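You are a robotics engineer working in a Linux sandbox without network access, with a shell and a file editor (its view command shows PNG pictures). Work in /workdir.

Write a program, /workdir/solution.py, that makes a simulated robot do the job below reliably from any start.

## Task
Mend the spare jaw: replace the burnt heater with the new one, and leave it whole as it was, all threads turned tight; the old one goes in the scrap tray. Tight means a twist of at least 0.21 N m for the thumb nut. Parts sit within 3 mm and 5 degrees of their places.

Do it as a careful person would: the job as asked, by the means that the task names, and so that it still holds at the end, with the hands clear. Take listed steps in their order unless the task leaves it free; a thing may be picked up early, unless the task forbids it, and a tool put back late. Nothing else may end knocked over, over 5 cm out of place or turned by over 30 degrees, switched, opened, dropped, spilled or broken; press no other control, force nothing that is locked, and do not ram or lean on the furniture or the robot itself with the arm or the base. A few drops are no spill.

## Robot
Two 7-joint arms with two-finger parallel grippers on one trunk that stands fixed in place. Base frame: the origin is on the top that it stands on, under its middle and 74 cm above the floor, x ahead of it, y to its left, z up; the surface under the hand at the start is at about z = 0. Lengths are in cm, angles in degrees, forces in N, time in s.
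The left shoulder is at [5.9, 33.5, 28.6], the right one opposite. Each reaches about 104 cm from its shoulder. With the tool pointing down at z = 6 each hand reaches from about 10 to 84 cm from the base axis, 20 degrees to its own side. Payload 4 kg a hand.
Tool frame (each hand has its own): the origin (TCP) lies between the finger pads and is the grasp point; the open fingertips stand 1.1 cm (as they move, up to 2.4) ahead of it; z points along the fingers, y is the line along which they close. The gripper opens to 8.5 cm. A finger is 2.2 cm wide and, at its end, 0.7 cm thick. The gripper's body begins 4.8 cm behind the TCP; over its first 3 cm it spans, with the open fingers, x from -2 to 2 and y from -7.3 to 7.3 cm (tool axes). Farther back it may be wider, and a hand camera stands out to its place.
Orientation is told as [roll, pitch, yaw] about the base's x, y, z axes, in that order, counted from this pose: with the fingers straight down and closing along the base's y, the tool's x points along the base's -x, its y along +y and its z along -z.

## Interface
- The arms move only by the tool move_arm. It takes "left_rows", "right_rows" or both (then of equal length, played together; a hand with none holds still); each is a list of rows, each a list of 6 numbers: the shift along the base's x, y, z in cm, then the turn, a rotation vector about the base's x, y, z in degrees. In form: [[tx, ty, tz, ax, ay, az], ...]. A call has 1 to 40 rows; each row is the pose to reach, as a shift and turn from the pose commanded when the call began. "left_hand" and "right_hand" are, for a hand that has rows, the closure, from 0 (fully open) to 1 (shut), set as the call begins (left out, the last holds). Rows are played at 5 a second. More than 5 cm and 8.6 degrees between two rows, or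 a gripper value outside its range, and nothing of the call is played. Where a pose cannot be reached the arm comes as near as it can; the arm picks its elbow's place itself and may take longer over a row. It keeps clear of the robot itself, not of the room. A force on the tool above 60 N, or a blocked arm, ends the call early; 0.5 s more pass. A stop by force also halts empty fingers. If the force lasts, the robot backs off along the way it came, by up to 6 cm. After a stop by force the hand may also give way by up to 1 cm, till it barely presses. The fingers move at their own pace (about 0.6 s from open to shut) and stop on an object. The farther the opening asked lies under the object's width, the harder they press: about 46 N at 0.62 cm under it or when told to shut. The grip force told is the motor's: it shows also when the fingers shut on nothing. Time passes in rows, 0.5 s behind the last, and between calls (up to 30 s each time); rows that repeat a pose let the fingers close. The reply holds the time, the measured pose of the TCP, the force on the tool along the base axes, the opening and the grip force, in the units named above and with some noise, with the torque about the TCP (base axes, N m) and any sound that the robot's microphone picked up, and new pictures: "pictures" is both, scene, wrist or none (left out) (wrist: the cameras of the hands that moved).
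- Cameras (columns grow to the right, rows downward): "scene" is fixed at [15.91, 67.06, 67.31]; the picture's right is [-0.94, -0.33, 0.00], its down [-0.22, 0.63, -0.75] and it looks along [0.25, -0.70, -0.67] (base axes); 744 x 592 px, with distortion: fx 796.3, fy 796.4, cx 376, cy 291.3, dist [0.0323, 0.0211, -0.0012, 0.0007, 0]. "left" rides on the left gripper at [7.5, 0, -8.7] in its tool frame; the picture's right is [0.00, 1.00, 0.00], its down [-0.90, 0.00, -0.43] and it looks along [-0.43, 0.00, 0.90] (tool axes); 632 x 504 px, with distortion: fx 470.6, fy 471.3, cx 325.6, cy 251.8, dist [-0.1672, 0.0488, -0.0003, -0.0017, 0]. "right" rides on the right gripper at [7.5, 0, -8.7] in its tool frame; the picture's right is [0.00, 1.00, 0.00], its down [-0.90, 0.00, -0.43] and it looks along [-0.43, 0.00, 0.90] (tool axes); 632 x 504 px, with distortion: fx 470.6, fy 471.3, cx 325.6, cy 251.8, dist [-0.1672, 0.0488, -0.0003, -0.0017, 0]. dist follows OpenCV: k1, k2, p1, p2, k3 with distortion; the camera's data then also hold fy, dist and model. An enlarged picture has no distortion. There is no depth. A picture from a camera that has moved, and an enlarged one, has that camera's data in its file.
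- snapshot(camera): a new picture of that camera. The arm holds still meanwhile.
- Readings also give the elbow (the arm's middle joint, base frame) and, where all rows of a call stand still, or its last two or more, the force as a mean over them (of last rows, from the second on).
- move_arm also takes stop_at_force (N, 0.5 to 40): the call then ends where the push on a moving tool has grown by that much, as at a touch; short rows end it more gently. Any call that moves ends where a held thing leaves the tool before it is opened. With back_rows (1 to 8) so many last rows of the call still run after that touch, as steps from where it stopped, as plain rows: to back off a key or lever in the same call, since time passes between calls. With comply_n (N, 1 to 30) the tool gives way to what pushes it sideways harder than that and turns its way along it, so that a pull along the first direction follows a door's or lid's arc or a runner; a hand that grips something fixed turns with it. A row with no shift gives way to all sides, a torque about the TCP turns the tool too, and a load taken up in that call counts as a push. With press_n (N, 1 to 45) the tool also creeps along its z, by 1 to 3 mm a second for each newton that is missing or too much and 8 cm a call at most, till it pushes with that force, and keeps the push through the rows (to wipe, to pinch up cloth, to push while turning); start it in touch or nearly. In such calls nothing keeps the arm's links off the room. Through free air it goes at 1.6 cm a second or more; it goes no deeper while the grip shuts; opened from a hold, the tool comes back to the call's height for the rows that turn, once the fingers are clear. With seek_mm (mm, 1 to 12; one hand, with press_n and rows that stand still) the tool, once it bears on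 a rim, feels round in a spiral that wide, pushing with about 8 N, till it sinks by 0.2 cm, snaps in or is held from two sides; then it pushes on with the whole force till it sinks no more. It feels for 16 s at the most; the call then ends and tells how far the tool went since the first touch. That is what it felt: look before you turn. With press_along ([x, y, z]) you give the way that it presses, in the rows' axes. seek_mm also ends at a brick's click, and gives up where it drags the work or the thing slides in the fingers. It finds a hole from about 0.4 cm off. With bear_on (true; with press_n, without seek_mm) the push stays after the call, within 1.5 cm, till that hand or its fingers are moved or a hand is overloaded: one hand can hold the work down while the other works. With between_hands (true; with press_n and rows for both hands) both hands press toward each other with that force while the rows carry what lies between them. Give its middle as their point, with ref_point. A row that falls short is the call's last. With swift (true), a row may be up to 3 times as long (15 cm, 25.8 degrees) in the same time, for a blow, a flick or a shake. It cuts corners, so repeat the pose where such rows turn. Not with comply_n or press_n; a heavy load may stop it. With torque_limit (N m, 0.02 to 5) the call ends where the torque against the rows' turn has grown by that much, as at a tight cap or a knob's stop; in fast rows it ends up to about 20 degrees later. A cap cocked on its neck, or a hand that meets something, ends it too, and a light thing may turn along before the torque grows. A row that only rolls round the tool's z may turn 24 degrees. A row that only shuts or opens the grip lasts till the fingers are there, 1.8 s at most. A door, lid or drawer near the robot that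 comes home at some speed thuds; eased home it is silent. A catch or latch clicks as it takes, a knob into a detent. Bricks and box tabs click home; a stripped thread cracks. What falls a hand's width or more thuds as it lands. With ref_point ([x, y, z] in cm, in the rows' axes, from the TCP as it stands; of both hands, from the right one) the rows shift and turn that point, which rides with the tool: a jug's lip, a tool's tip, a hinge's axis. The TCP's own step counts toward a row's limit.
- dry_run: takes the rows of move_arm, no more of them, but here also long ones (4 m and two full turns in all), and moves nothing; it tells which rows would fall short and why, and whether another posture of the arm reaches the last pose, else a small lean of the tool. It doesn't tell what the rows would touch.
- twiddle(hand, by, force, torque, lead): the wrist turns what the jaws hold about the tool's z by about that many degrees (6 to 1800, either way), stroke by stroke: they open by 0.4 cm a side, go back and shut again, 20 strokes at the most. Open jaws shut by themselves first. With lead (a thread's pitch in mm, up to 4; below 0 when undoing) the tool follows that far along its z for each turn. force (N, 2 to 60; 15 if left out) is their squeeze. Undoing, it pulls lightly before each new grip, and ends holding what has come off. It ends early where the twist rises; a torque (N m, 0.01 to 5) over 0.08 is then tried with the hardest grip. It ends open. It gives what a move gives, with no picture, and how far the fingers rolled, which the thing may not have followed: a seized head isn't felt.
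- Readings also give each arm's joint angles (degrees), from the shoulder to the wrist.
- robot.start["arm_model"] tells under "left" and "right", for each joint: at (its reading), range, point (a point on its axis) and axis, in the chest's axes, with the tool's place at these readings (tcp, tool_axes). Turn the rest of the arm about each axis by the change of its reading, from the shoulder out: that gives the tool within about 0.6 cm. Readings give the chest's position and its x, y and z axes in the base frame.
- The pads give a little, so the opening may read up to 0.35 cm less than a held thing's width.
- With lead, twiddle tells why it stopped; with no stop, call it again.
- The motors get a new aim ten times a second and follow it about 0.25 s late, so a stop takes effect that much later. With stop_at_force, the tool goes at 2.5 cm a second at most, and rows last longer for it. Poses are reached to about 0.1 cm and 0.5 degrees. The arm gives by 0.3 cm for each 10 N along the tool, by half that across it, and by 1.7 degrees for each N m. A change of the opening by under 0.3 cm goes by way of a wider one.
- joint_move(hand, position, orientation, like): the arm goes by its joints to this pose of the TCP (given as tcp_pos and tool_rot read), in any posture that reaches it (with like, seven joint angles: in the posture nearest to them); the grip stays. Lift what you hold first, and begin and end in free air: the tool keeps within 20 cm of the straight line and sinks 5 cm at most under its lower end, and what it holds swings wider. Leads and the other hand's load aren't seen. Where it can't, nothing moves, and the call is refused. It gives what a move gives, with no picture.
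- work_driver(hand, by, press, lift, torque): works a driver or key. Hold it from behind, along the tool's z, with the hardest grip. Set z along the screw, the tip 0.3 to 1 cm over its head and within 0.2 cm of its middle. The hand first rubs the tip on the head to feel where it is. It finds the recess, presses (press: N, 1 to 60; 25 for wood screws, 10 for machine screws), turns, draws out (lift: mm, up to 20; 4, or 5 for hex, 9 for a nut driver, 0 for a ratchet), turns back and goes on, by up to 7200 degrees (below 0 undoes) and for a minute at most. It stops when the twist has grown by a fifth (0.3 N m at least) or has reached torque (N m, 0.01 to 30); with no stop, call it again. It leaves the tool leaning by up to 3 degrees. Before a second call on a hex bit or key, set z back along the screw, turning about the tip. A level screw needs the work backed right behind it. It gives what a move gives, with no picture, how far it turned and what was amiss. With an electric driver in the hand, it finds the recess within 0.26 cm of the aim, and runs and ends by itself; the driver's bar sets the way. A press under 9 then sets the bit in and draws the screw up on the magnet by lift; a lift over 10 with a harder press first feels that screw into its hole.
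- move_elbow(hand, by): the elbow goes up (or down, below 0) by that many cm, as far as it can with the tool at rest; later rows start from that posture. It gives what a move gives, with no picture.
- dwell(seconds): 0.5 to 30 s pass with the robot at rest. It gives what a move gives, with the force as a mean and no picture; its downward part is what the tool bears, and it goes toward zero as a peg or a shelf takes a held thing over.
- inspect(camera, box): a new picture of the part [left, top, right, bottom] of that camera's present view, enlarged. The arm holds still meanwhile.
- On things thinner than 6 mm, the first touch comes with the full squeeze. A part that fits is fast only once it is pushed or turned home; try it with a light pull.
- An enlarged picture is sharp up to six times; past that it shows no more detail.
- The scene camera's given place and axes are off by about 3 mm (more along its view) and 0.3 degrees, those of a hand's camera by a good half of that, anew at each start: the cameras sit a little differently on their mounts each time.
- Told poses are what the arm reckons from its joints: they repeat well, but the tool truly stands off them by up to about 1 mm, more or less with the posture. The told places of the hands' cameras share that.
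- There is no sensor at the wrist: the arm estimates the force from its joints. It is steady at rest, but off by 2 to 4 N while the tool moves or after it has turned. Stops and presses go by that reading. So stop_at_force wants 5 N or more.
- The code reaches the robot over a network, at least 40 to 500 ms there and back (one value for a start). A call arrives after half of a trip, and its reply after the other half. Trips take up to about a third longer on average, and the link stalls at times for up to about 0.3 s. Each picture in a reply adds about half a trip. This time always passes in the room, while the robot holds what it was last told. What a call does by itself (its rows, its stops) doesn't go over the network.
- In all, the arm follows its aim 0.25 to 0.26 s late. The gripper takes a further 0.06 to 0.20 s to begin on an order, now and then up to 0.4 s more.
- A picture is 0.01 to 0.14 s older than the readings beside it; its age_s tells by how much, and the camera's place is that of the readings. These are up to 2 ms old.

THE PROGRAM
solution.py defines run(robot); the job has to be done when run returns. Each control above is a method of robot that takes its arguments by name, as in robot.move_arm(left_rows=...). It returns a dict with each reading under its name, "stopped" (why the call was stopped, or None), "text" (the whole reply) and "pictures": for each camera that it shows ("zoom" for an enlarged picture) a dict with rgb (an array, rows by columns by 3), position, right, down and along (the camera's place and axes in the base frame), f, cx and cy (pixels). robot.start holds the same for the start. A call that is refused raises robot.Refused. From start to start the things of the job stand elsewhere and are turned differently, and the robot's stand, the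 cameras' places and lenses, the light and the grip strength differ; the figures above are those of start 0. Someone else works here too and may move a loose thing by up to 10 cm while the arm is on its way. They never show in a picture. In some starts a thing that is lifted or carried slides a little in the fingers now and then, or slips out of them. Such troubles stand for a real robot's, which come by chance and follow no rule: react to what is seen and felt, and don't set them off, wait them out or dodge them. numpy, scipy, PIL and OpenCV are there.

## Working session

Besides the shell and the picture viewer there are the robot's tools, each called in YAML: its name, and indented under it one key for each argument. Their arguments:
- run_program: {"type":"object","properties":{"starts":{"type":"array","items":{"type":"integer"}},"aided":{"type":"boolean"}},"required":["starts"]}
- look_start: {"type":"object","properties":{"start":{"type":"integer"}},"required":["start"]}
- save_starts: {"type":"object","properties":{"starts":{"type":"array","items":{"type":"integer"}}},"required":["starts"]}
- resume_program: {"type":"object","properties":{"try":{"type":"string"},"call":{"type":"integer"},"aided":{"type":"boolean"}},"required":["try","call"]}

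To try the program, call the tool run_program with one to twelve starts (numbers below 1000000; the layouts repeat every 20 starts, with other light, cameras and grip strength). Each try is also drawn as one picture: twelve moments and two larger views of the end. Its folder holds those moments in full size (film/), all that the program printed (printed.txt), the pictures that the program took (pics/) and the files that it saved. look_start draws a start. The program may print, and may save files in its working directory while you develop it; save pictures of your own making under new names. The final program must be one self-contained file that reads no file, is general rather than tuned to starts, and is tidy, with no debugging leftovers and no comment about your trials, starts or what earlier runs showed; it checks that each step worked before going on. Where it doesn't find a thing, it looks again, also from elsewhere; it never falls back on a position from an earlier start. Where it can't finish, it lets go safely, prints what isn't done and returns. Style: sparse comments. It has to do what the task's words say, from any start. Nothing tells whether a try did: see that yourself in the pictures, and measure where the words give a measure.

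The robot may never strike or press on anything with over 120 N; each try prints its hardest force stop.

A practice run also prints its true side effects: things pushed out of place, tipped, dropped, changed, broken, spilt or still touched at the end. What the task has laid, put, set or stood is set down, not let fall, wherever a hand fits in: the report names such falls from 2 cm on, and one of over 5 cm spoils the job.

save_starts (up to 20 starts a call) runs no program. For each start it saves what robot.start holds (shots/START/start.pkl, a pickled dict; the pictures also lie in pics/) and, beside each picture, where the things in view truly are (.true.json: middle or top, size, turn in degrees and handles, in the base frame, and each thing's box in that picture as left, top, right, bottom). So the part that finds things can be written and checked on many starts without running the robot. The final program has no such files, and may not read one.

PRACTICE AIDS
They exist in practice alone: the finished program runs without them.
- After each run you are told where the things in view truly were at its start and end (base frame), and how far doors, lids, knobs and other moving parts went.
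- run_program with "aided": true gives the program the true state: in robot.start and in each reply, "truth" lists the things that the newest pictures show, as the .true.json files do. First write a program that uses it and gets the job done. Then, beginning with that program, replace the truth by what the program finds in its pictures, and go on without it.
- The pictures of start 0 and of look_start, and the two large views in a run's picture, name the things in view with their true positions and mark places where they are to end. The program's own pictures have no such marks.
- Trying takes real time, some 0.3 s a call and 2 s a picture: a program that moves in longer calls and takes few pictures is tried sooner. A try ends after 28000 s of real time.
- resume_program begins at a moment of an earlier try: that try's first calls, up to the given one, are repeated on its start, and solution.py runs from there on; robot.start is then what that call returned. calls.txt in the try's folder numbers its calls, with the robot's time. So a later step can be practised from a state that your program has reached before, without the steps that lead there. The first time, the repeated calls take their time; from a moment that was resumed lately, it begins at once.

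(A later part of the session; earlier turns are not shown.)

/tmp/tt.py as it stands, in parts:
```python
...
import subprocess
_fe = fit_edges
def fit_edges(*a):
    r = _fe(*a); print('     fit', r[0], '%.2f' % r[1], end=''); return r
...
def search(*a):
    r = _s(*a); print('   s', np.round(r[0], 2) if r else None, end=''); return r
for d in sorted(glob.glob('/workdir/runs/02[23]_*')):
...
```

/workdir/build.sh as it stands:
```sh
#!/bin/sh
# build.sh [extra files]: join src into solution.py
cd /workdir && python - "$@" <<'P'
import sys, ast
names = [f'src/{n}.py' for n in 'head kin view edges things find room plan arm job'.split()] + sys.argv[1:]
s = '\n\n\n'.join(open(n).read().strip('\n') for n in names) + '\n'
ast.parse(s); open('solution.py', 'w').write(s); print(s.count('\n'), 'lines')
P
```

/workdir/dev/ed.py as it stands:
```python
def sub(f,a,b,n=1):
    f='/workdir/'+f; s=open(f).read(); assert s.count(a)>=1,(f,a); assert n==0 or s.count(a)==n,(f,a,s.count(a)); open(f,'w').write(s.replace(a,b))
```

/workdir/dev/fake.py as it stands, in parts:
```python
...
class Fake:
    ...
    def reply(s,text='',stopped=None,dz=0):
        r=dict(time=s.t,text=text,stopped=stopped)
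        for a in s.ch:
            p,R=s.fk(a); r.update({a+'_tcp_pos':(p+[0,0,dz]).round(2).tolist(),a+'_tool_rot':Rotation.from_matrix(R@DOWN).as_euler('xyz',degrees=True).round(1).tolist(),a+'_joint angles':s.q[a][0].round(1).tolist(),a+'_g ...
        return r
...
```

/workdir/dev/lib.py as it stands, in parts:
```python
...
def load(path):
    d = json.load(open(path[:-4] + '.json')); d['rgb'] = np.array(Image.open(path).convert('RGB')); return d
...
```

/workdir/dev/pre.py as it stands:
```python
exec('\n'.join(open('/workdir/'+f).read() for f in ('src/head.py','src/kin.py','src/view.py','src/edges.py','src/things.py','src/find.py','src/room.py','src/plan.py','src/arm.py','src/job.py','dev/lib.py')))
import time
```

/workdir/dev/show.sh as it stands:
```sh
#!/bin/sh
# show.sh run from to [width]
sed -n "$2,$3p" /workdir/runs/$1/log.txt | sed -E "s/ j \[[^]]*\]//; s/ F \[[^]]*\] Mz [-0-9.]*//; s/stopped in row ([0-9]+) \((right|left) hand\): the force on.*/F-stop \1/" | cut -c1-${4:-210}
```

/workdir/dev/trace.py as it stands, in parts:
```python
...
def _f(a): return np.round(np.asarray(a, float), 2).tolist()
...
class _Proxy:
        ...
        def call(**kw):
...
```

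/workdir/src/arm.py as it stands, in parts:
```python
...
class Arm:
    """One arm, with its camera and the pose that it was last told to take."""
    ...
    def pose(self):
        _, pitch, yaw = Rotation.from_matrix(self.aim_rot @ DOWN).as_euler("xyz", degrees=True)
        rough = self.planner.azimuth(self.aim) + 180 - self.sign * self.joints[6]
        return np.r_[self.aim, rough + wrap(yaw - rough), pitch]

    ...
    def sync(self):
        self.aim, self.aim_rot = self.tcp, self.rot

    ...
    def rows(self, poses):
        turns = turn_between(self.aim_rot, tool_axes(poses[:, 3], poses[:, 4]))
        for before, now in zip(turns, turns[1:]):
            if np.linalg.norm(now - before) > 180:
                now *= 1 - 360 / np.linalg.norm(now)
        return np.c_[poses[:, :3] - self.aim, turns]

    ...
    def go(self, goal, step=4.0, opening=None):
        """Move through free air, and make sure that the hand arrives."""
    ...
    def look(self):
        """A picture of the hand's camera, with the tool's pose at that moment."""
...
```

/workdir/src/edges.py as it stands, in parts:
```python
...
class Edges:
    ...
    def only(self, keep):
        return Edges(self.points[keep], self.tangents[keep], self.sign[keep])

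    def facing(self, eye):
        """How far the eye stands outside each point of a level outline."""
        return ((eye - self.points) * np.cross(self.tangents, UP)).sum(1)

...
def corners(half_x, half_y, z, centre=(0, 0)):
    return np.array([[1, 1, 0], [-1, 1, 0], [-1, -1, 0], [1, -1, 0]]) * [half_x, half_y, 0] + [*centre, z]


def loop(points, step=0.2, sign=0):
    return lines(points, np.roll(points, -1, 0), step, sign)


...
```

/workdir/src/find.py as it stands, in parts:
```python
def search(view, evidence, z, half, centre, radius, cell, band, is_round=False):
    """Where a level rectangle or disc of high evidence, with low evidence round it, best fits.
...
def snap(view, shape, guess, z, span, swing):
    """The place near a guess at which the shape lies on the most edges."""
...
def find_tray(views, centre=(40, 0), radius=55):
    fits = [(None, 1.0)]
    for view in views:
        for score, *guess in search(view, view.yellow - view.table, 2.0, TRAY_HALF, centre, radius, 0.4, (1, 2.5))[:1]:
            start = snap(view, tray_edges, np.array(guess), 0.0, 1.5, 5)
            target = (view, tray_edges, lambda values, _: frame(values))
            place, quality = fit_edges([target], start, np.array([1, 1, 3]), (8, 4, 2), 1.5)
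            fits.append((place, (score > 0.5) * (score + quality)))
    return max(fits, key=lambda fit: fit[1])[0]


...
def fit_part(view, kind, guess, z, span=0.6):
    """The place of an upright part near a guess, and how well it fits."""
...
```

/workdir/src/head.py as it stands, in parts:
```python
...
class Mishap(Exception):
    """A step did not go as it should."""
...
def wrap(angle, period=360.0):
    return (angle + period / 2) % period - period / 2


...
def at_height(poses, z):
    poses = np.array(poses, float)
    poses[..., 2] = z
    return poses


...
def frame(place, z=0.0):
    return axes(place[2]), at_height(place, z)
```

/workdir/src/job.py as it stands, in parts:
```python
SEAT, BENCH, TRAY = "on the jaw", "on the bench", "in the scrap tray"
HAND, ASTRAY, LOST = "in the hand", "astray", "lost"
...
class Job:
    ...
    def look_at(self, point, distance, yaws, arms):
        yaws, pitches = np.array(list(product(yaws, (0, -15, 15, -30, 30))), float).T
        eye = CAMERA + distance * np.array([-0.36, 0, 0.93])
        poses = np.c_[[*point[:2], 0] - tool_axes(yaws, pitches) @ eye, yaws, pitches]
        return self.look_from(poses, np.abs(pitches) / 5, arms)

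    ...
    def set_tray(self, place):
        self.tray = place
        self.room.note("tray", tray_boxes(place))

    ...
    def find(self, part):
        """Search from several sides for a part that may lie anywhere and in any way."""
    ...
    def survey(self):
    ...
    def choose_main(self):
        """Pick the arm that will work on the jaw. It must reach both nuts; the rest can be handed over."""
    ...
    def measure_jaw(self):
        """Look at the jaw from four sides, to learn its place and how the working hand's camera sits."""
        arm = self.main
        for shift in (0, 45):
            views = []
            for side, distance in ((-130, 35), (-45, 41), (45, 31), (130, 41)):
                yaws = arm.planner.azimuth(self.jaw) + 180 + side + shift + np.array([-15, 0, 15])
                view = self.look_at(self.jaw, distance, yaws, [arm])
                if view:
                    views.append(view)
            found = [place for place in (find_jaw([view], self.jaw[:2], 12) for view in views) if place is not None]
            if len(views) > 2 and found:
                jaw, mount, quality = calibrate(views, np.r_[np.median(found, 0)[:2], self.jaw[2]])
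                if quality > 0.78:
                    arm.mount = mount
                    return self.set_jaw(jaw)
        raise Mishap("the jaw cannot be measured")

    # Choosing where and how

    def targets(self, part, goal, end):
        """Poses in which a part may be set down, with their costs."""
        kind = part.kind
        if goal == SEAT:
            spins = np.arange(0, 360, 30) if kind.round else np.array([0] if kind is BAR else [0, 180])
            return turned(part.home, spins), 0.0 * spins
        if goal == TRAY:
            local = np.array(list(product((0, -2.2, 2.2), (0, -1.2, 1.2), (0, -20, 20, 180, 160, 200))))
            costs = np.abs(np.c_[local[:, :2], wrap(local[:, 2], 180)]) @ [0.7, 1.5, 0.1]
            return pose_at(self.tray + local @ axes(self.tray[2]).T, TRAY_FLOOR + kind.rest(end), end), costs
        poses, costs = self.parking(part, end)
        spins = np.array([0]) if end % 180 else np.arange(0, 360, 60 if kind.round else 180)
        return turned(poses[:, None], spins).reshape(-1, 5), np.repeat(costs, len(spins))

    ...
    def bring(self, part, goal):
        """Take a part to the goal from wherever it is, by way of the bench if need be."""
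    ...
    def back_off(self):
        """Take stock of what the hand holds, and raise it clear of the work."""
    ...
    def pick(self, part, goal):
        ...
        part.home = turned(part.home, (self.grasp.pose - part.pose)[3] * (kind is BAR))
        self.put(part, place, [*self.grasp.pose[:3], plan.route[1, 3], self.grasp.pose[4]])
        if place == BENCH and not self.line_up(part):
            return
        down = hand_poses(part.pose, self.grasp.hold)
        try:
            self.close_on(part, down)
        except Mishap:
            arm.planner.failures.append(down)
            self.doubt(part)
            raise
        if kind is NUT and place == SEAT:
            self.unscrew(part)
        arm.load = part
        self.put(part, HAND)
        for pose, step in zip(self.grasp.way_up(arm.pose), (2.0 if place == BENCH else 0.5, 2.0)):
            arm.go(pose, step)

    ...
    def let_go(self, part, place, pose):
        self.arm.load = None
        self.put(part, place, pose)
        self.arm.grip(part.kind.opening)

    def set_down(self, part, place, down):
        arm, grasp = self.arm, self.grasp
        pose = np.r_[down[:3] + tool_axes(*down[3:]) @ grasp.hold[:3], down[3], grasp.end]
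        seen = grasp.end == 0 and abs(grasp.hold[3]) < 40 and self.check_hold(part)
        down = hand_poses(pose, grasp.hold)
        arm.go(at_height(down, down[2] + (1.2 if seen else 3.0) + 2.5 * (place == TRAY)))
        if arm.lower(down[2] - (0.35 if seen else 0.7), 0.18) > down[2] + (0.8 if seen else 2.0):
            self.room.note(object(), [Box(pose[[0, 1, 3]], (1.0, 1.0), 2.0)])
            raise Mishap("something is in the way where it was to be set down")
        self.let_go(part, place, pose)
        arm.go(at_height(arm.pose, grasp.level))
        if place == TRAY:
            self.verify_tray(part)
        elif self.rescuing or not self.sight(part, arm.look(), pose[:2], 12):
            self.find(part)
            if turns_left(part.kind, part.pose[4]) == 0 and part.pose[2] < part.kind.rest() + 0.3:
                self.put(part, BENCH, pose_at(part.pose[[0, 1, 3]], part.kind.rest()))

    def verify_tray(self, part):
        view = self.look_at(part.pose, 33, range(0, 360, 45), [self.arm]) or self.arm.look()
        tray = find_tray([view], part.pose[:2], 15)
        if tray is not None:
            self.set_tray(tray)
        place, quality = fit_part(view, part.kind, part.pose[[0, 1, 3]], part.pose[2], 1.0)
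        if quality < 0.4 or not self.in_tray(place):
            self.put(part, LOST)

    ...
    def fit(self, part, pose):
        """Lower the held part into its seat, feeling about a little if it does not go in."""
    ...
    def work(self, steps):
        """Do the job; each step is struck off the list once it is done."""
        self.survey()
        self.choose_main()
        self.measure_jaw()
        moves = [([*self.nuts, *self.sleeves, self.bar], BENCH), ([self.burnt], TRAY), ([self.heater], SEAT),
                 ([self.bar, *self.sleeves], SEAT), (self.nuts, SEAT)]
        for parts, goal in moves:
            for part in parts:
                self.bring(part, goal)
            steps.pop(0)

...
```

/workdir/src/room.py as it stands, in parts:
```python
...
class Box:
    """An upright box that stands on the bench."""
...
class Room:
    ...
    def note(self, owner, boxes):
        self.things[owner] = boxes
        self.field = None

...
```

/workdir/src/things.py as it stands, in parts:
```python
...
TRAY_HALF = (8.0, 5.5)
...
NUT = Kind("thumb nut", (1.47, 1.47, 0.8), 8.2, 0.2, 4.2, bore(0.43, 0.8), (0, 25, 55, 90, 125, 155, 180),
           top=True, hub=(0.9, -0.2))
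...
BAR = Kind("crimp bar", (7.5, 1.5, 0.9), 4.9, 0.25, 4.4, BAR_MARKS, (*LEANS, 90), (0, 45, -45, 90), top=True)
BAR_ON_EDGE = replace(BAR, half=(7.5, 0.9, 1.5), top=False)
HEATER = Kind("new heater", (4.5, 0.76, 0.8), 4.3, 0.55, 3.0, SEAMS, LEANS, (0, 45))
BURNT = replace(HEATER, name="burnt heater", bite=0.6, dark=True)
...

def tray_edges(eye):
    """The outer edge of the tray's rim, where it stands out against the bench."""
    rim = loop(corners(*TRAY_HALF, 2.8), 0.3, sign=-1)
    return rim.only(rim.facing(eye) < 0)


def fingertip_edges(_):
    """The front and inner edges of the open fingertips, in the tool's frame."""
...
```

```bash
cd /workdir && python - <<'P'
exec(open('/workdir/dev/ed.py').read())
sub('src/things.py', '''def tray_edges(eye):
    """The outer edge of the tray's rim, where it stands out against the bench."""
    rim = loop(corners(*TRAY_HALF, 2.8), 0.3, sign=-1)
    return rim.only(rim.facing(eye) < 0)


''', '')
sub('src/find.py', '''    fits = [(None, 1.0)]
    for view in views:
        for score, *guess in search(view, view.yellow - view.table, 2.0, TRAY_HALF, centre, radius, 0.4, (1, 2.5))[:1]:
            start = snap(view, tray_edges, np.array(guess), 0.0, 1.5, 5)
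            target = (view, tray_edges, lambda values, _: frame(values))
            place, quality = fit_edges([target], start, np.array([1, 1, 3]), (8, 4, 2), 1.5)
            fits.append((place, (score > 0.5) * (score + quality)))
    return max(fits, key=lambda fit: fit[1])[0]
''', '''    found, cell = [(0.6,)], 0.2 if radius < 20 else 0.4
    for view in views:
        found += search(view, view.yellow - view.table, 2.6, TRAY_HALF, centre, radius, cell, (0.2, 2.0))
    return np.array(max(found)[1:]) if len(max(found)) > 1 else None
''')
sub('src/job.py', '''        raise Mishap("the jaw cannot be measured")
''', '''        raise Mishap("the jaw cannot be measured")

    def measure_tray(self):
        """Look at the scrap tray from close by. Gives the picture."""
        view = self.look_at(self.tray, 33, range(0, 360, 45), self.arms) or self.arm.look()
        tray = find_tray([view], self.tray[:2], 15)
        if tray is not None:
            self.set_tray(tray)
        return view
''')
sub('src/job.py', '''        view = self.look_at(part.pose, 33, range(0, 360, 45), [self.arm]) or self.arm.look()
        tray = find_tray([view], part.pose[:2], 15)
        if tray is not None:
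            self.set_tray(tray)
        place, quality = fit_part(view, part.kind,''', '''        place, quality = fit_part(self.measure_tray(), part.kind,''')
sub('src/job.py', '''        self.measure_jaw()
        moves''', '''        self.measure_jaw()
        self.measure_tray()
        moves''')
sub('src/job.py', '''            local = np.array(list(product((0, -2.2, 2.2), (0, -1.2, 1.2), (0, -20, 20, 180, 160, 200))))
            costs = np.abs(np.c_[local[:, :2], wrap(local[:, 2], 180)]) @ [0.7, 1.5, 0.1]''',
'''            local = np.array(list(product((0, -1.8, 1.8), (0, -1.2, 1.2), (0, -20, 20, 180, 160, 200))))
            costs = np.abs(np.c_[local[:, :2], wrap(local[:, 2], 180)]) @ [3.0, 4.0, 0.2]''')
sub('src/job.py', '''            self.room.note(object(), [Box(pose[[0, 1, 3]], (1.0, 1.0), 2.0)])
''', '''            arm.planner.failures.append(down)
            self.room.note(object(), [Box(pose[[0, 1, 3]], (1.0, 1.0), 0.5)])
''')
P
sed -i 's/^_fe = fit_edges/_fe = None/; /^def fit_edges/,+1d' /tmp/tt.py; sed -i "/carry/d" /tmp/tt.py; sed -i "s/print('   s', np.round(r\[0\], 2) if r else None, end='')/print(' %.2f' % r[0][0] if r else ' -', end='')/; s/\\\\n  survey/ survey/; s/\\\\n  after/ after/" /tmp/tt.py;  OMP_NUM_THREADS=1 python /tmp/tt.py 2>&1 | paste - - - | cut -c1-200
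cat > dev/drops.py <<'P'

_plan = dict(at=None, rng=None)
_play = Arm.play
def _play2(self, poses, opening=None, **options):
    if self.load and _plan['at'] is not None and opening is None and not options:
        k = _plan['at']
        if k < len(poses):
            _plan['at'] = None
            if k: _play(self, poses[:k])
            load, self.load = self.load, None
            rest = poses[k:k + 2]
            print('DROP', load.kind.name, 'from', _f(self.pose))
            try:
                self.call('move_arm', **{self.side + '_rows': self.rows(rest).tolist(), self.side + '_hand': 1 - (self.width + 0.9) / 8.6})
                self.sync(); _play(self, self.pose[None], 0)
            finally: self.load = load
            raise Mishap('INJECTED')
        _plan['at'] -= len(poses)
    return _play(self, poses, opening, **options)
Arm.play = _play2
Job.tighten = lambda self, part, pose: (self.let_go(part, SEAT, pose), True)[1]
_verify = Job.verify_seat
Job.verify_seat = lambda self, part: _verify(self, part) if part.kind is not NUT else (self.arm.go(at_height(self.arm.pose, 14)), True)[1]
def _work(self, steps):
    rng = np.random.default_rng(int(abs(self.robot.start['right_tcp_pos'][0]) * 1000) + int(np.asarray(self.robot.start['pictures']['scene']['rgb']).sum()) % 1000)
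    self.survey(); self.choose_main(); self.measure_jaw(); self.measure_tray()
    print('MOUNT', self.main.side, self.main.mount.tolist(), self.jaw.tolist())
    moves = [([*self.nuts, *self.sleeves, self.bar], BENCH), ([self.burnt], TRAY), ([self.heater], SEAT), ([self.bar, *self.sleeves], SEAT), (self.nuts, SEAT)]
    failed = []
    for parts, goal in moves:
        for part in parts:
            if part in failed or goal == SEAT and any(p.kind in (HEATER, BAR, BAR_ON_EDGE, BURNT) and p.place != ASTRAY and p.place != LOST for p in failed): continue
            _plan['at'] = int(rng.integers(7, 17) if part.place == SEAT else rng.integers(3, 13))
            t = self.arm.reply['time']
            try: self.bring(part, goal); print('RESULT ok', part.kind.name, goal, '%.0f' % (self.arm.reply['time'] - t), _plan['at'] is None)
            except Mishap as m:
                print('RESULT FAILED', part.kind.name, goal, m); failed.append(part); _plan['at'] = None
                try:
                    self.back_off()
                    if self.arm.load: self.bring(part, BENCH)
                except Mishap: pass
    if not failed: steps.clear()
    _plan['at'] = None
Job.work = _work
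P
cat dev/fakeall.sh; ./build.sh dev/trace.py dev/drops.py
```

```text
start305	 0.68 0.79 0.63 0.36 - survey [ 21.8 -24.6  90. ]	 0.82 after [ 21.6 -25.   90. ]
start313	 0.41 0.84 0.59 0.39 0.47 survey [ 26.6 -25.   90. ]	 0.80 after [ 26.6 -25.   90. ]
start301	 0.64 0.88 0.80 0.42 0.65 survey [ 26.6 -20.2  90. ]	 0.91 after [ 26.6 -20.   90. ]
start315	 0.78 0.85 0.60 0.39 0.47 survey [ 26.6 -25.   90. ]	 0.87 after [ 26.6 -25.2  90. ]
start604	 - 0.41 - - 0.78 survey [77.8 -3.4  0. ]	 0.85 after [80.2 -3.2  0. ]
start606	 0.76 0.87 0.82 0.43 0.63 survey [ 26.6 -19.8  90. ]	 0.89 after [ 26.6 -20.   90. ]
start607	 0.91 0.85 0.42 0.31 0.43 survey [ 31.4 -29.4  90. ]	 0.88 after [ 31.6 -30.   90. ]
start609	 0.68 0.87 0.57 0.38 0.61 survey [ 31.4 -24.6  90. ]	 0.87 after [ 31.6 -25.   90. ]
start610	 0.91 0.90 0.91 0.43 0.72 survey [ 26.6 -15.8  90. ]	 0.86 after [ 26.6 -15.   90. ]
start611	 0.76 0.88 0.81 0.43 0.63 survey [ 26.6 -19.8  90. ]	 0.89 after [ 26.6 -20.   90. ]
start612	 0.76 0.89 0.83 0.40 0.64 survey [ 26.6 -19.8  90. ]	 0.89 after [ 26.6 -19.8  90. ]
start614	 0.82 0.43 - - 0.80 survey [79.4 -3.   0. ]	 0.86 after [79.8 -3.4  0. ]
start617	 0.73 0.77 0.42 - - survey [ 21.  -35.4  90. ]	 0.82 after [ 21.6 -35.   90. ]
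start618	 0.55 0.83 0.42 - - survey [ 26.6 -29.4  90. ]	 0.85 after [ 26.6 -30.   90. ]
export OMP_NUM_THREADS=1; cd /workdir; (python dev/fake.py 0 1 2 3 4 5 6 7 8 9 > /tmp/a.txt & python dev/fake.py 10 11 12 13 14 15 16 17 18 19 > /tmp/b.txt; wait); cat /tmp/a.txt /tmp/b.txt | paste - - | sed 's/The jaw is mended. | CPU [0-9]* | \[\]//' | cut -c1-220
1722 lines
```

```bash
cd /workdir; cat > /tmp/fk.sh <<'P'
cd /workdir; OMP_NUM_THREADS=1 timeout 300 python dev/fake.py 4 2>&1 | tail -3
P
sed -n 1,200p dev/fake.py | head -150
```

```text
"""Crude stand-in robot: checks logic and planning only.
usage: fake.py N[,x,y,yaw][:part index,nth carry,x,y,z,yaw,pitch,roll (jaw frame)] ..."""
exec(open('/workdir/dev/pre.py').read())
HEAT={9:(24,24,60),10:(14.5,24.7,120)}
class Fake:
    class Refused(Exception): pass
    def __init__(s,n,heater=None,drop=None):
        s.start=pickle.load(open(f'/workdir/shots/{n}/start.pkl','rb')); s.t=0; T=truth(n); s.J=jaw_truth(n)
        s.ch={a:Joints(s.start['arm_model'][a],s.start) for a in ('left','right')}
        s.q={a:np.array([s.start[a+'_joint angles']],float) for a in s.ch}; s.w={a:8.5 for a in s.ch}; s.cmd={a:s.fk(a) for a in s.ch}
        h=heater or HEAT.get(n) or (*T['new heater']['centre'][:2],T['new heater']['yaw'])
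        ax=axes(s.J[2])[:,0]; s.tray=s.J+25*ax; s.leaf=T['leaflet']
        s.P=[dict(k=k,c=at_height(s.J+ax*a,k.seat),R=axes(s.J[2]),th=12 if k is NUT else 0,n=0) for k,a in ((NUT,-STUD),(NUT,STUD),(SLEEVE,-STUD),(SLEEVE,STUD),(BAR,0),(BURNT,0))]
        s.P+=[dict(k=HEATER,c=at_height(h,.8),R=axes(h[2]),th=0,n=0)]
        s.held=None; s.swings=0; s.drop=drop; s.falls=[]
    def fk(s,a): P,_,R=s.ch[a].frames(s.q[a]); return P[0,7],R[0]
    def low(s,h):
        z=np.abs(h['R'][2]); k=h['k']
        return h['c'][2]-(np.hypot(*z[:2])*k.half[0]+z[2]*k.half[2] if k.round else z@k.half)
    def floor(s,h):
        ax=axes(s.J[2]); L=np.abs((h['c']-s.J)@ax)[:2]; k=h['k']
        return (8.1 if k is NUT else k.seat-k.half[2]) if (L<[8,2]).all() else .5 if (np.abs((h['c']-s.tray)@ax)[:2]<[8,5]).all() else 0
    def reply(s,text='',stopped=None,dz=0):
        r=dict(time=s.t,text=text,stopped=stopped)
        for a in s.ch:
            p,R=s.fk(a); r.update({a+'_tcp_pos':(p+[0,0,dz]).round(2).tolist(),a+'_tool_rot':Rotation.from_matrix(R@DOWN).as_euler('xyz',degrees=True).round(1).tolist(),a+'_joint angles':s.q[a][0].round(1).tolist(),a+'_grip_width':s.w[a],a+'_wrist_force':0,a+'_gripper_force':40*(s.w[a]<1 or s.held is not None),a+'_moment':[0,0,0]})
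        return r
    def follow(s,a,rows,q):
        p,R=s.cmd[a]; bad=False; c=s.ch[a]
        for r in rows:
            for i in range(6): q,e=c.step(q,(p+r[:3])[None],(turn(r[3:])@R)[None]); q=np.clip(q,*c.limits.T)
            bad|=e[0]>.2
        return q,bad,(p+r[:3],turn(r[3:])@R)
    def dry_run(s,**k):
        a='left' if 'left_rows' in k else 'right'; assert len(k[a+'_rows'])<=40
        rows=np.vstack([np.zeros(6),k[a+'_rows']]); fine=[]
        for u,v in zip(rows,rows[1:]):
            for f in np.linspace(0,1,7)[1:]: fine.append(u+f*(v-u))
        return dict(text='out of reach' if s.follow(a,fine,s.q[a])[1] else 'every row is in reach')
    def move_arm(s,**k):
        a='left' if 'left_rows' in k else 'right'; rows=np.array(k[a+'_rows']); assert 1<=len(rows)<=40
        for u,v in zip(np.vstack([np.zeros(6),rows]),rows):
            d=turn_between(turn(u[3:]),turn(v[3:])); assert np.linalg.norm((v-u)[:3])<=5 and (np.linalg.norm(d)<=8.6 or np.hypot(*d[:2])<.2 and abs(d[2])<24),(u,v)
        p,R=s.cmd[a]; tip=p+TIP*R[:,2]
        if a+'_hand' in k:
            w=8.6*(1-k[a+'_hand'])
            if w>1:
                if s.held and not s.held['th']: f=s.low(s.held)-s.floor(s.held); s.held['c'][2]-=f; s.falls.append(f)
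                s.held=None; s.w[a]=w
            elif not s.held:
                c=[x for x in s.P if (np.abs((tip-x['c'])@x['R'])<np.array(x['k'].half)+.3).all()]
                s.held=max(c,key=lambda x:x['c'][2]) if c else None; s.w[a]=2*(np.abs(R[:,1]@s.held['R'])@s.held['k'].half if not s.held['k'].round else s.held['k'].half[1]) if c else 0
                if c and not s.held['k'].round:
                    L=s.held['R'].T@R[:,1]; i=np.abs(L).argmax(); s.w[a]=2*s.held['k'].half[i]; s.held['R']=Rotation.align_vectors([R[:,1]],[s.held['R'][:,i]*np.sign(L[i])])[0].as_matrix()@s.held['R']
        s.q[a],bad,s.cmd[a]=s.follow(a,rows,s.q[a]); s.t+=len(rows)/5+.8; h=s.held; dz=0; stop=None
        if h:
            d=rows[-1]; spin=round(d[5]/176)
            if h['th']>0 or (h['k'] is NUT and spin<0 and 7.8<h['c'][2]<9.1):
                h['th']-=spin
                if h['th']>12: h['th']=12; stop='torque'
                if h['th']>0: h['c'][2]=8.2+(12-h['th'])*.061; dz=min(0,h['c'][2]-.6+TIP-s.cmd[a][0][2])
            else:
                h['c']=p+d[:3]+turn(d[3:])@(h['c']-p); h['R']=turn(d[3:])@h['R']
                if np.hypot(*d[:2])>3:
                    h['n']+=1
                    if s.drop and h is s.P[int(s.drop[0])] and h['n']==s.drop[1]:
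                        h['c']=axes(s.J[2])@s.drop[2:5]+at_height(s.J,0); h['R']=axes(s.J[2]+s.drop[5],*s.drop[6:]); s.held=None; s.w[a]=0; s.cmd[a]=s.fk(a)
                        return s.reply('the held thing left the tool','left')
                f=s.floor(h)-s.low(h)
                if f>0 and 'stop_at_force' in k:
                    s.q[a],_,s.cmd[a]=s.follow(a,np.array([[0,0,f,0,0,0]]),s.q[a]); h['c'][2]+=f; return s.reply("on the row's line",'force')
        return s.reply('out of reach' if bad else '',stop,dz)
    def twiddle(s,hand,**k): s.held=None; s.w[hand]=4.2; s.cmd[hand]=s.fk(hand); return s.reply('torque asked')
    def joint_move(s,hand,like,**k): s.q[hand]=np.array([like]); s.cmd[hand]=s.fk(hand); s.t+=4; s.swings+=1; return s.reply()
    def snapshot(s,camera):
        pic=dict(s.start['pictures'][camera])
        if camera!='scene':
            p,R=s.fk(camera); t=np.radians(25.45); A=np.array([[0,1,0],[-np.cos(t),0,-np.sin(t)],[-np.sin(t),0,np.cos(t)]])@R.T
            pic.update(position=p+R@CAMERA,right=A[0],down=A[1],along=A[2])
        v=View(pic); im=np.zeros(v.rgb.shape,np.uint8)+100
        back=axes(s.J[2])[:,1]; g=np.mgrid[-14:100:4,-60:60:4].reshape(2,-1).T
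        for c in g[g@back[:2]<(62 if back[0]>.5 else 42)]:
            Q=np.c_[c+np.array([[0,0],[4,0],[4,4],[0,4]]),np.zeros(4)]
            if (((Q-v.position)@v.axes[2])>8).all(): cv2.fillConvexPoly(im,v.project(Q).astype(np.int32),(80,110,90))
        def solid(Q):
            if (((Q-v.position)@v.axes[2])>3).all(): cv2.fillConvexPoly(im,cv2.convexHull(v.project(Q).astype(np.int32)),(100,100,100))
        def box(p,h,t): solid(np.array(list(product((-h[0],h[0]),(-h[1],h[1]),(0,t))))@axes(p[2]).T+[p[0],p[1],0])
        box(s.J,PLATE_HALF,.8); box(s.J,(8.3,2.5),9); box(s.tray,TRAY_HALF,3); box((-2,0,0),(9,4),11); box((6,33,0),(5,5),25); box((6,-33,0),(5,5),25)
        for x in np.arange(-21,21,6): solid(np.array([(x+u,y,z) for u in (0,6) for y,z in ((-9.5,0),(9.5,0),(4,26.5))])@axes(s.J[2]).T+[*s.leaf['centre'][:2],0])
        for x in s.P:
            if x is not s.held: solid(np.array(list(product((-1,1),repeat=3)))*x['k'].half@x['R'].T+x['c'])
        pic['rgb']=im; return dict(text='',pictures={camera:pic})
def seen(v,p): return v.sees(np.array([[p[0],p[1],1.]]))[0]
def find_jaw(vs,*a): return F.J.copy()
def find_tray(vs,*a): return F.tray.copy() if any(seen(v,F.tray) for v in vs) else None
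def calibrate(vs,j): return F.J.copy(),np.zeros(6),1
def fit_held(*a): return np.zeros(5),1
def fit_part(v,k,g,*a): return np.array(g,float),1
def part_candidates(v,k,c,r): return [(1,*x['c'][:2],np.degrees(np.arctan2(x['R'][1,0],x['R'][0,0]))) for x in F.P if x['k'] is k and x['c'][2]<1.6 and seen(v,x['c']) and np.linalg.norm(x['c'][:2]-c)<r]
def locate(vs,k,c,r,gap):
    out=[]
    for x in F.P:
        if x['k'] is k and np.abs(x['c'][:2]-c).max()<r and len(vs)>1:
            R=x['R']
            if k.round: z=R[:,2]; e=[np.degrees(np.arctan2(z[1],z[0])),np.degrees(np.arccos(np.clip(z[2],-1,1))),0]
            else:
                e=Rotation.from_matrix(R).as_euler('xyz',degrees=True)[::-1]
                if abs(e[2])>135: e=[e[0]+180,180-e[1],wrap(e[2]+180)]
            out.append((np.r_[x['c'],e],.9))
    return out
import warnings; warnings.simplefilter('ignore')
exec(open('/workdir/dev/trace.py').read())
if __name__=='__main__':
  for arg in sys.argv[1:]:
    n,*d=arg.split(':'); n,*h=map(float,n.split(',')); n=int(n); F=Fake(n,h,list(map(float,d[0].split(','))) if d else None); os.makedirs(f'/tmp/fake/{arg}',exist_ok=True); os.chdir(f'/tmp/fake/{arg}')
    print(arg,end=' '); t=_time.process_time(); run(F); L=open('log.txt').read()
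    ups=[round(x['R'][2,2],2) for x in F.P if x['k'].top]
    print('    sim %.0f cpu %.0f swings %d picks %d fall %.1f'%(F.t,_time.process_time()-t,F.swings,L.count('>> pick'),max(F.falls,default=0)),'UP' if min(ups)>.99 else ups,'costs',' '.join(a[0]+'%.0f'%float(b) for a,b in re.findall(r'approach .*Plan\((\w+) ([\d.]+)',L)[8:48]),flush=True)
```

run_program:
  starts: [700,704,703]
  aided: true

```text
start 700: the program ran to its end; ended at 10996 s after 5270 calls; force stops 0; side effects: none; picture: runs/024_start700/film.png
truly, at the start (base frame, cm): new heater middle [27.7, 23.2, 0.8], turned 152.0 degrees; crimp bar middle [31.5, -5.0, 5.0], turned -90.0 degrees; spacer sleeve middle [31.5, 1.2, 6.6], turned -90.0 degrees; spacer sleeve middle [31.5, -11.2, 6.6], turned -90.0 degrees; thumb nut middle [31.5, 1.2, 8.2], turned -90.0 degrees; thumb nut middle [31.5, -11.2, 8.2], turned -90.0 degrees; scrap top [31.5, -30.0, 0.5], turned -90.0 degrees; leaflet middle [60.8, -8.4, 13.3], turned -101.0 degrees; scrap tray middle [31.5, -30.0, 1.5], turned -90.0 degrees
truly, at the end (base frame, cm): new heater middle [31.5, -5.0, 4.3], turned -90.0 degrees; crimp bar middle [22.1, 14.0, 7.5], turned -180.0 degrees; spacer sleeve middle [31.6, 1.2, 4.8], turned 16.0 degrees; spacer sleeve middle [31.5, -11.2, 4.8], turned -57.0 degrees; thumb nut middle [31.5, 1.2, 8.9], turned -144.0 degrees; thumb nut middle [51.5, -3.3, 1.5], turned -8.0 degrees; burnt heater middle [31.7, -30.7, 1.3], turned -90.0 degrees; scrap top [31.5, -30.3, 0.5], turned -90.0 degrees
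Not done: take the jaw apart; put the burnt heater in the scrap tray; fit the new heater; put the bar and the sleeves back; tighten both thumb nuts. | CPU 2610 | ['thumb nut: INJECTED', 'thumb nut: INJECTED', 'spacer sleeve: INJECTED', 'spacer sleeve: INJECTED']

start 704: the program ran to its end; ended at 6420 s after 2771 calls; force stops 0; side effects: none; picture: runs/024_start704/film.png
truly, at the start (base frame, cm): new heater middle [45.1, 5.6, 0.8], turned -19.0 degrees; crimp bar middle [55.0, -3.5, 5.0], turned 0.0 degrees; spacer sleeve middle [48.8, -3.5, 6.6], turned 0.0 degrees; spacer sleeve middle [61.2, -3.5, 6.6], turned 0.0 degrees; thumb nut middle [48.8, -3.5, 8.2], turned 0.0 degrees; thumb nut middle [61.2, -3.5, 8.2], turned 0.0 degrees; scrap top [80.0, -3.5, 0.5], turned 0.0 degrees; leaflet middle [68.4, 21.3, 13.3], turned -2.0 degrees
truly, at the end (base frame, cm): crimp bar middle [55.1, -3.5, 5.0], turned 0.0 degrees; spacer sleeve middle [48.9, -3.5, 6.6], turned -147.0 degrees; spacer sleeve middle [61.3, -3.4, 6.6], turned -69.0 degrees; thumb nut middle [62.8, -14.3, 0.8], turned 89.0 degrees; burnt heater middle [78.3, -3.6, 1.3], turned -180.0 degrees; scrap top [80.6, -2.8, 0.5], turned 0.0 degrees
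Not done: take the jaw apart; put the burnt heater in the scrap tray; fit the new heater; put the bar and the sleeves back; tighten both thumb nuts. | CPU 1450 | ['thumb nut: it left the fingers', 'thumb nut: INJECTED', 'thumb nut: the fingers did not close on it', 'spacer sleeve: INJECTED']

start 703: the program ran to its end; ended at 2958 s after 1157 calls; force stops 0; side effects: none; picture: runs/024_start703/film.png
truly, at the start (base frame, cm): new heater middle [42.7, 19.9, 0.8], turned 160.0 degrees; crimp bar middle [31.5, 5.0, 5.0], turned -90.0 degrees; spacer sleeve middle [31.5, 11.2, 6.6], turned -90.0 degrees; spacer sleeve middle [31.5, -1.2, 6.6], turned -90.0 degrees; thumb nut middle [31.5, 11.2, 8.2], turned -90.0 degrees; thumb nut middle [31.5, -1.2, 8.2], turned -90.0 degrees; scrap top [31.5, -20.0, 0.5], turned -90.0 degrees; scrap tray middle [31.5, -20.0, 1.5], turned -90.0 degrees; leaflet middle [61.2, -3.6, 13.3], turned -84.0 degrees
truly, at the end (base frame, cm): new heater middle [31.5, 5.0, 4.3], turned 90.0 degrees; crimp bar middle [39.8, -5.0, 1.4], turned -142.0 degrees; spacer sleeve middle [31.4, 11.2, 4.8], turned 101.0 degrees; spacer sleeve middle [31.4, -1.2, 4.8], turned -166.0 degrees; thumb nut middle [31.5, 11.2, 8.9], turned -99.0 degrees; thumb nut middle [31.5, -1.2, 8.9], turned 145.0 degrees; burnt heater middle [31.4, -20.0, 1.3], turned -90.0 degrees; scrap top [31.5, -20.0, 0.5], turned -90.0 degrees
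Not done: take the jaw apart; put the burnt heater in the scrap tray; fit the new heater; put the bar and the sleeves back; tighten both thumb nuts. | CPU 708 | ['thumb nut: INJECTED', 'thumb nut: the fingers did not close on it', 'thumb nut: INJECTED', 'spacer sleeve: INJECTED']
```

```bash
cd /workdir; for r in 700 704 703; do echo == $r; grep -nE "^(DROP|RESULT)" runs/024_start$r/log.txt | cut -c1-150; done
```

```text
== 700
119:DROP thumb nut from [25.21, 1.68, 12.4, 256.42, -0.01]
199:RESULT ok thumb nut on the bench 221 True
244:DROP thumb nut from [22.91, -3.67, 12.4, 225.63, 0.01]
387:RESULT ok thumb nut on the bench 322 True
409:DROP spacer sleeve from [20.98, 1.98, 9.61, 209.99, 0.04]
471:RESULT ok spacer sleeve on the bench 78 True
485:DROP spacer sleeve from [31.56, -11.21, 11.93, 209.98, -0.0]
690:RESULT ok spacer sleeve on the bench 242 True
704:DROP crimp bar from [31.55, -5.01, 10.03, 270.07, 0.0]
2646:RESULT FAILED crimp bar on the bench the crimp bar could not be put on the bench
2661:DROP burnt heater from [31.56, -5.01, 10.38, 270.1, 0.0]
2712:RESULT ok burnt heater in the scrap tray 80 True
2738:DROP new heater from [29.67, 9.07, 12.4, 300.73, -0.01]
3148:RESULT ok new heater on the jaw 569 True
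3179:DROP spacer sleeve from [31.51, 1.16, 12.38, 209.95, 0.0]
4086:RESULT ok spacer sleeve on the jaw 1178 True
4108:DROP spacer sleeve from [21.36, -5.79, 8.94, 330.56, 0.04]
4203:RESULT ok spacer sleeve on the jaw 88 True
4227:DROP thumb nut from [30.64, 12.99, 10.58, 135.79, -0.03]
4325:RESULT ok thumb nut on the jaw 105 True
4351:DROP thumb nut from [40.51, -1.1, 12.4, 248.88, 0.01]
7766:RESULT FAILED thumb nut on the jaw the thumb nut could not be put on the jaw
== 704
136:RESULT ok thumb nut on the bench 156 False
218:DROP thumb nut from [49.19, -15.6, 6.59, 124.87, -42.03]
352:RESULT ok thumb nut on the bench 386 True
373:DROP spacer sleeve from [45.0, -14.01, 12.4, 179.91, 0.0]
435:RESULT ok spacer sleeve on the bench 95 True
455:DROP spacer sleeve from [63.0, -17.99, 12.39, 179.97, 0.03]
517:RESULT ok spacer sleeve on the bench 89 True
531:DROP crimp bar from [55.07, -3.52, 10.51, 179.97, -0.03]
1416:RESULT ok crimp bar on the bench 1787 True
1432:DROP burnt heater from [68.94, -3.57, 12.39, 180.01, 23.99]
1486:RESULT ok burnt heater in the scrap tray 119 True
1510:DROP new heater from [45.27, 5.53, 10.7, 161.13, -0.03]
1611:RESULT ok new heater on the jaw 140 True
1636:DROP crimp bar from [43.13, -21.97, 12.42, 179.98, -0.01]
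1736:RESULT ok crimp bar on the jaw 146 True
1758:DROP spacer sleeve from [47.05, -14.01, 10.67, 149.82, 0.0]
1856:RESULT ok spacer sleeve on the jaw 113 True
1877:DROP spacer sleeve from [63.03, -18.03, 10.67, 147.87, 0.02]
1975:RESULT ok spacer sleeve on the jaw 112 True
2000:DROP thumb nut from [38.3, -3.93, 12.41, 165.75, 0.05]
3805:RESULT FAILED thumb nut on the jaw the thumb nut could not be put on the jaw
3833:DROP thumb nut from [57.02, -14.05, 8.75, 232.81, -0.09]
4406:RESULT FAILED thumb nut on the jaw the thumb nut could not be put on the jaw
== 703
122:DROP thumb nut from [24.46, 10.42, 12.4, 248.78, 0.01]
213:RESULT ok thumb nut on the bench 274 True
259:DROP thumb nut from [26.54, -0.6, 12.4, 271.9, -0.02]
378:RESULT ok thumb nut on the bench 339 True
408:RESULT ok spacer sleeve on the bench 38 False
423:DROP spacer sleeve from [24.46, -1.72, 12.4, 210.08, -0.01]
484:RESULT ok spacer sleeve on the bench 85 True
498:DROP crimp bar from [31.37, 5.04, 11.0, 269.97, -0.02]
1254:RESULT FAILED crimp bar on the bench the crimp bar could not be put on the bench
1357:DROP crimp bar from [38.09, -3.26, 12.4, 215.34, 0.04]
1394:RESULT ok burnt heater in the scrap tray 75 True
1418:DROP new heater from [35.14, 10.04, 12.41, 293.43, 0.02]
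1517:RESULT ok new heater on the jaw 143 True
1543:DROP spacer sleeve from [30.61, 14.84, 12.4, 270.05, -0.03]
1650:RESULT ok spacer sleeve on the jaw 182 True
1672:DROP spacer sleeve from [21.02, -2.01, 10.68, 225.15, 0.0]
1768:RESULT ok spacer sleeve on the jaw 121 True
1789:DROP thumb nut from [19.03, 7.93, 6.95, 263.42, 0.0]
1890:RESULT ok thumb nut on the jaw 136 True
1913:DROP thumb nut from [43.07, -12.06, 6.97, 318.47, 0.0]
2015:RESULT ok thumb nut on the jaw 150 True
```

```bash
cd /workdir && f() { dev/show.sh $1 $2 $3 250 | grep -vE "= plan|part_cand|^#[0-9]+ t[0-9]+ (mo|jo) . [0-9]+ (\{'t_hand': 0.0\}| ).*w 8\.[45]|8.60 -> Plan|snap (left|right) $"; }; f 024_start703 498 760 | head -90
```

```text
DROP crimp bar from [31.37, 5.04, 11.0, 269.97, -0.02]
#308 t848 mo r 1 {'t_hand': 0.55} [31.38, 5.07, 12.5] [0.2, 0.0, -90.1] w 3.85 !! head pan, tilt: [-2.2, 60.0]
#309 t850 mo r 1 {'t_hand': 1.0} [31.37, 5.06, 12.47] [0.2, 0.0, -90.1] w 0.0 !! head pan, tilt: [-2.2, 60.0]
crimp bar: INJECTED
#310 t852 mo r 1 {'t_hand': 0.86} [31.38, 5.05, 12.46] [-0.3, 0.0, -90.1] w 1.2 !! head pan, tilt: [-2.2, 60.0]
>> pick crimp bar<lost [31.37, 5.06, 4.9, 270.08, 0.0]> on the bench
>> find crimp bar<lost [31.37, 5.06, 4.9, 270.08, 0.0]>
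  = locate 3 crimp bar [31.37, 5.06] 14.00 -> (([29.74, 4.75, 4.45, 90.31, 180.59, 61.56] 0.65) ([30.31, 4.97, 5.13, 90.3, -0.05, -42.86] 0.63) ([30.32, 4.94, 5.13, 90.28, 180.06, 43.3] 0.62) ([30.26, 5.03, 5.39, 89.84, 179.74, 61.61] 0.61)) (16.2s)
  = locate 3 crimp bar [31.4, -20.0] 9.00 -> (([36.22, -19.93, 4.36, 90.05, -0.11, 100.93] 0.54) ([29.92, -22.68, 8.17, 52.27, -48.47, -40.7] 0.51) ([29.55, -21.85, 7.65, 54.38, 132.91, 45.49] 0.50) ([29.91, -22.41, 8.32, 53.73, 132.46, 45.0] 0.50)) 
  = settle crimp bar [29.74, 4.75, 4.45, 90.31, 180.59, 61.56] -> (crimp bar [29.74, 4.75, 4.45, 90.31, 0.0]) 
  = approach () 4.40 -> None 
crimp bar: no way to take it was found
>> pick crimp bar<lost [29.74, 4.75, 4.45, 90.31, 0.0]> on the bench
>> find crimp bar<lost [29.74, 4.75, 4.45, 90.31, 0.0]>
  = locate 3 crimp bar [29.74, 4.75] 14.00 -> (([33.1, 5.35, 5.23, 90.39, 186.71, -94.73] 0.77) ([33.16, 4.47, 5.89, 89.82, 180.91, -94.66] 0.76) ([33.11, 6.59, 5.29, 91.23, 195.78, -94.74] 0.72) ([33.18, 6.28, 6.12, 91.09, 195.49, -94.67] 0.71)) (19
  = locate 3 crimp bar [31.4, -20.0] 9.00 -> (([29.91, -22.65, 8.18, 52.48, -48.47, -40.93] 0.50) ([29.92, -22.38, 8.36, 54.02, 132.56, 45.31] 0.50) ([29.36, -23.89, 7.15, 52.81, -48.34, -41.02] 0.49) ([36.36, -19.85, 4.14, 90.11, -0.55, 86.56] 0.49)
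  = settle crimp bar [33.1, 5.35, 5.23, 90.39, 186.71, -94.73] -> (crimp bar [33.1, 5.35, 5.23, 90.39, 6.71]) 
#472 t1315 mo l 12 {'t_hand': 0.49} [36.61, 15.21, 28.92] [0.1, -20.9, 179.8] w 4.35 !! head pan, tilt: [-2.2, 60.0]
#473 t1318 mo l 12 {'t_hand': 0.49} [33.16, 4.42, 19.92] [0.5, -42.3, 89.9] w 4.35 !! head pan, tilt: [-2.2, 60.0]
  = approach 208 4.40 -> Plan(left 113.4 None [33.1, 4.4, 11.9, 90.4, -42.0]) 
>> close_on crimp bar<astray [33.1, 5.35, 5.23, 90.39, -173.29]> [33.11, 4.42, 7.46, 90.39, -42.0]
```

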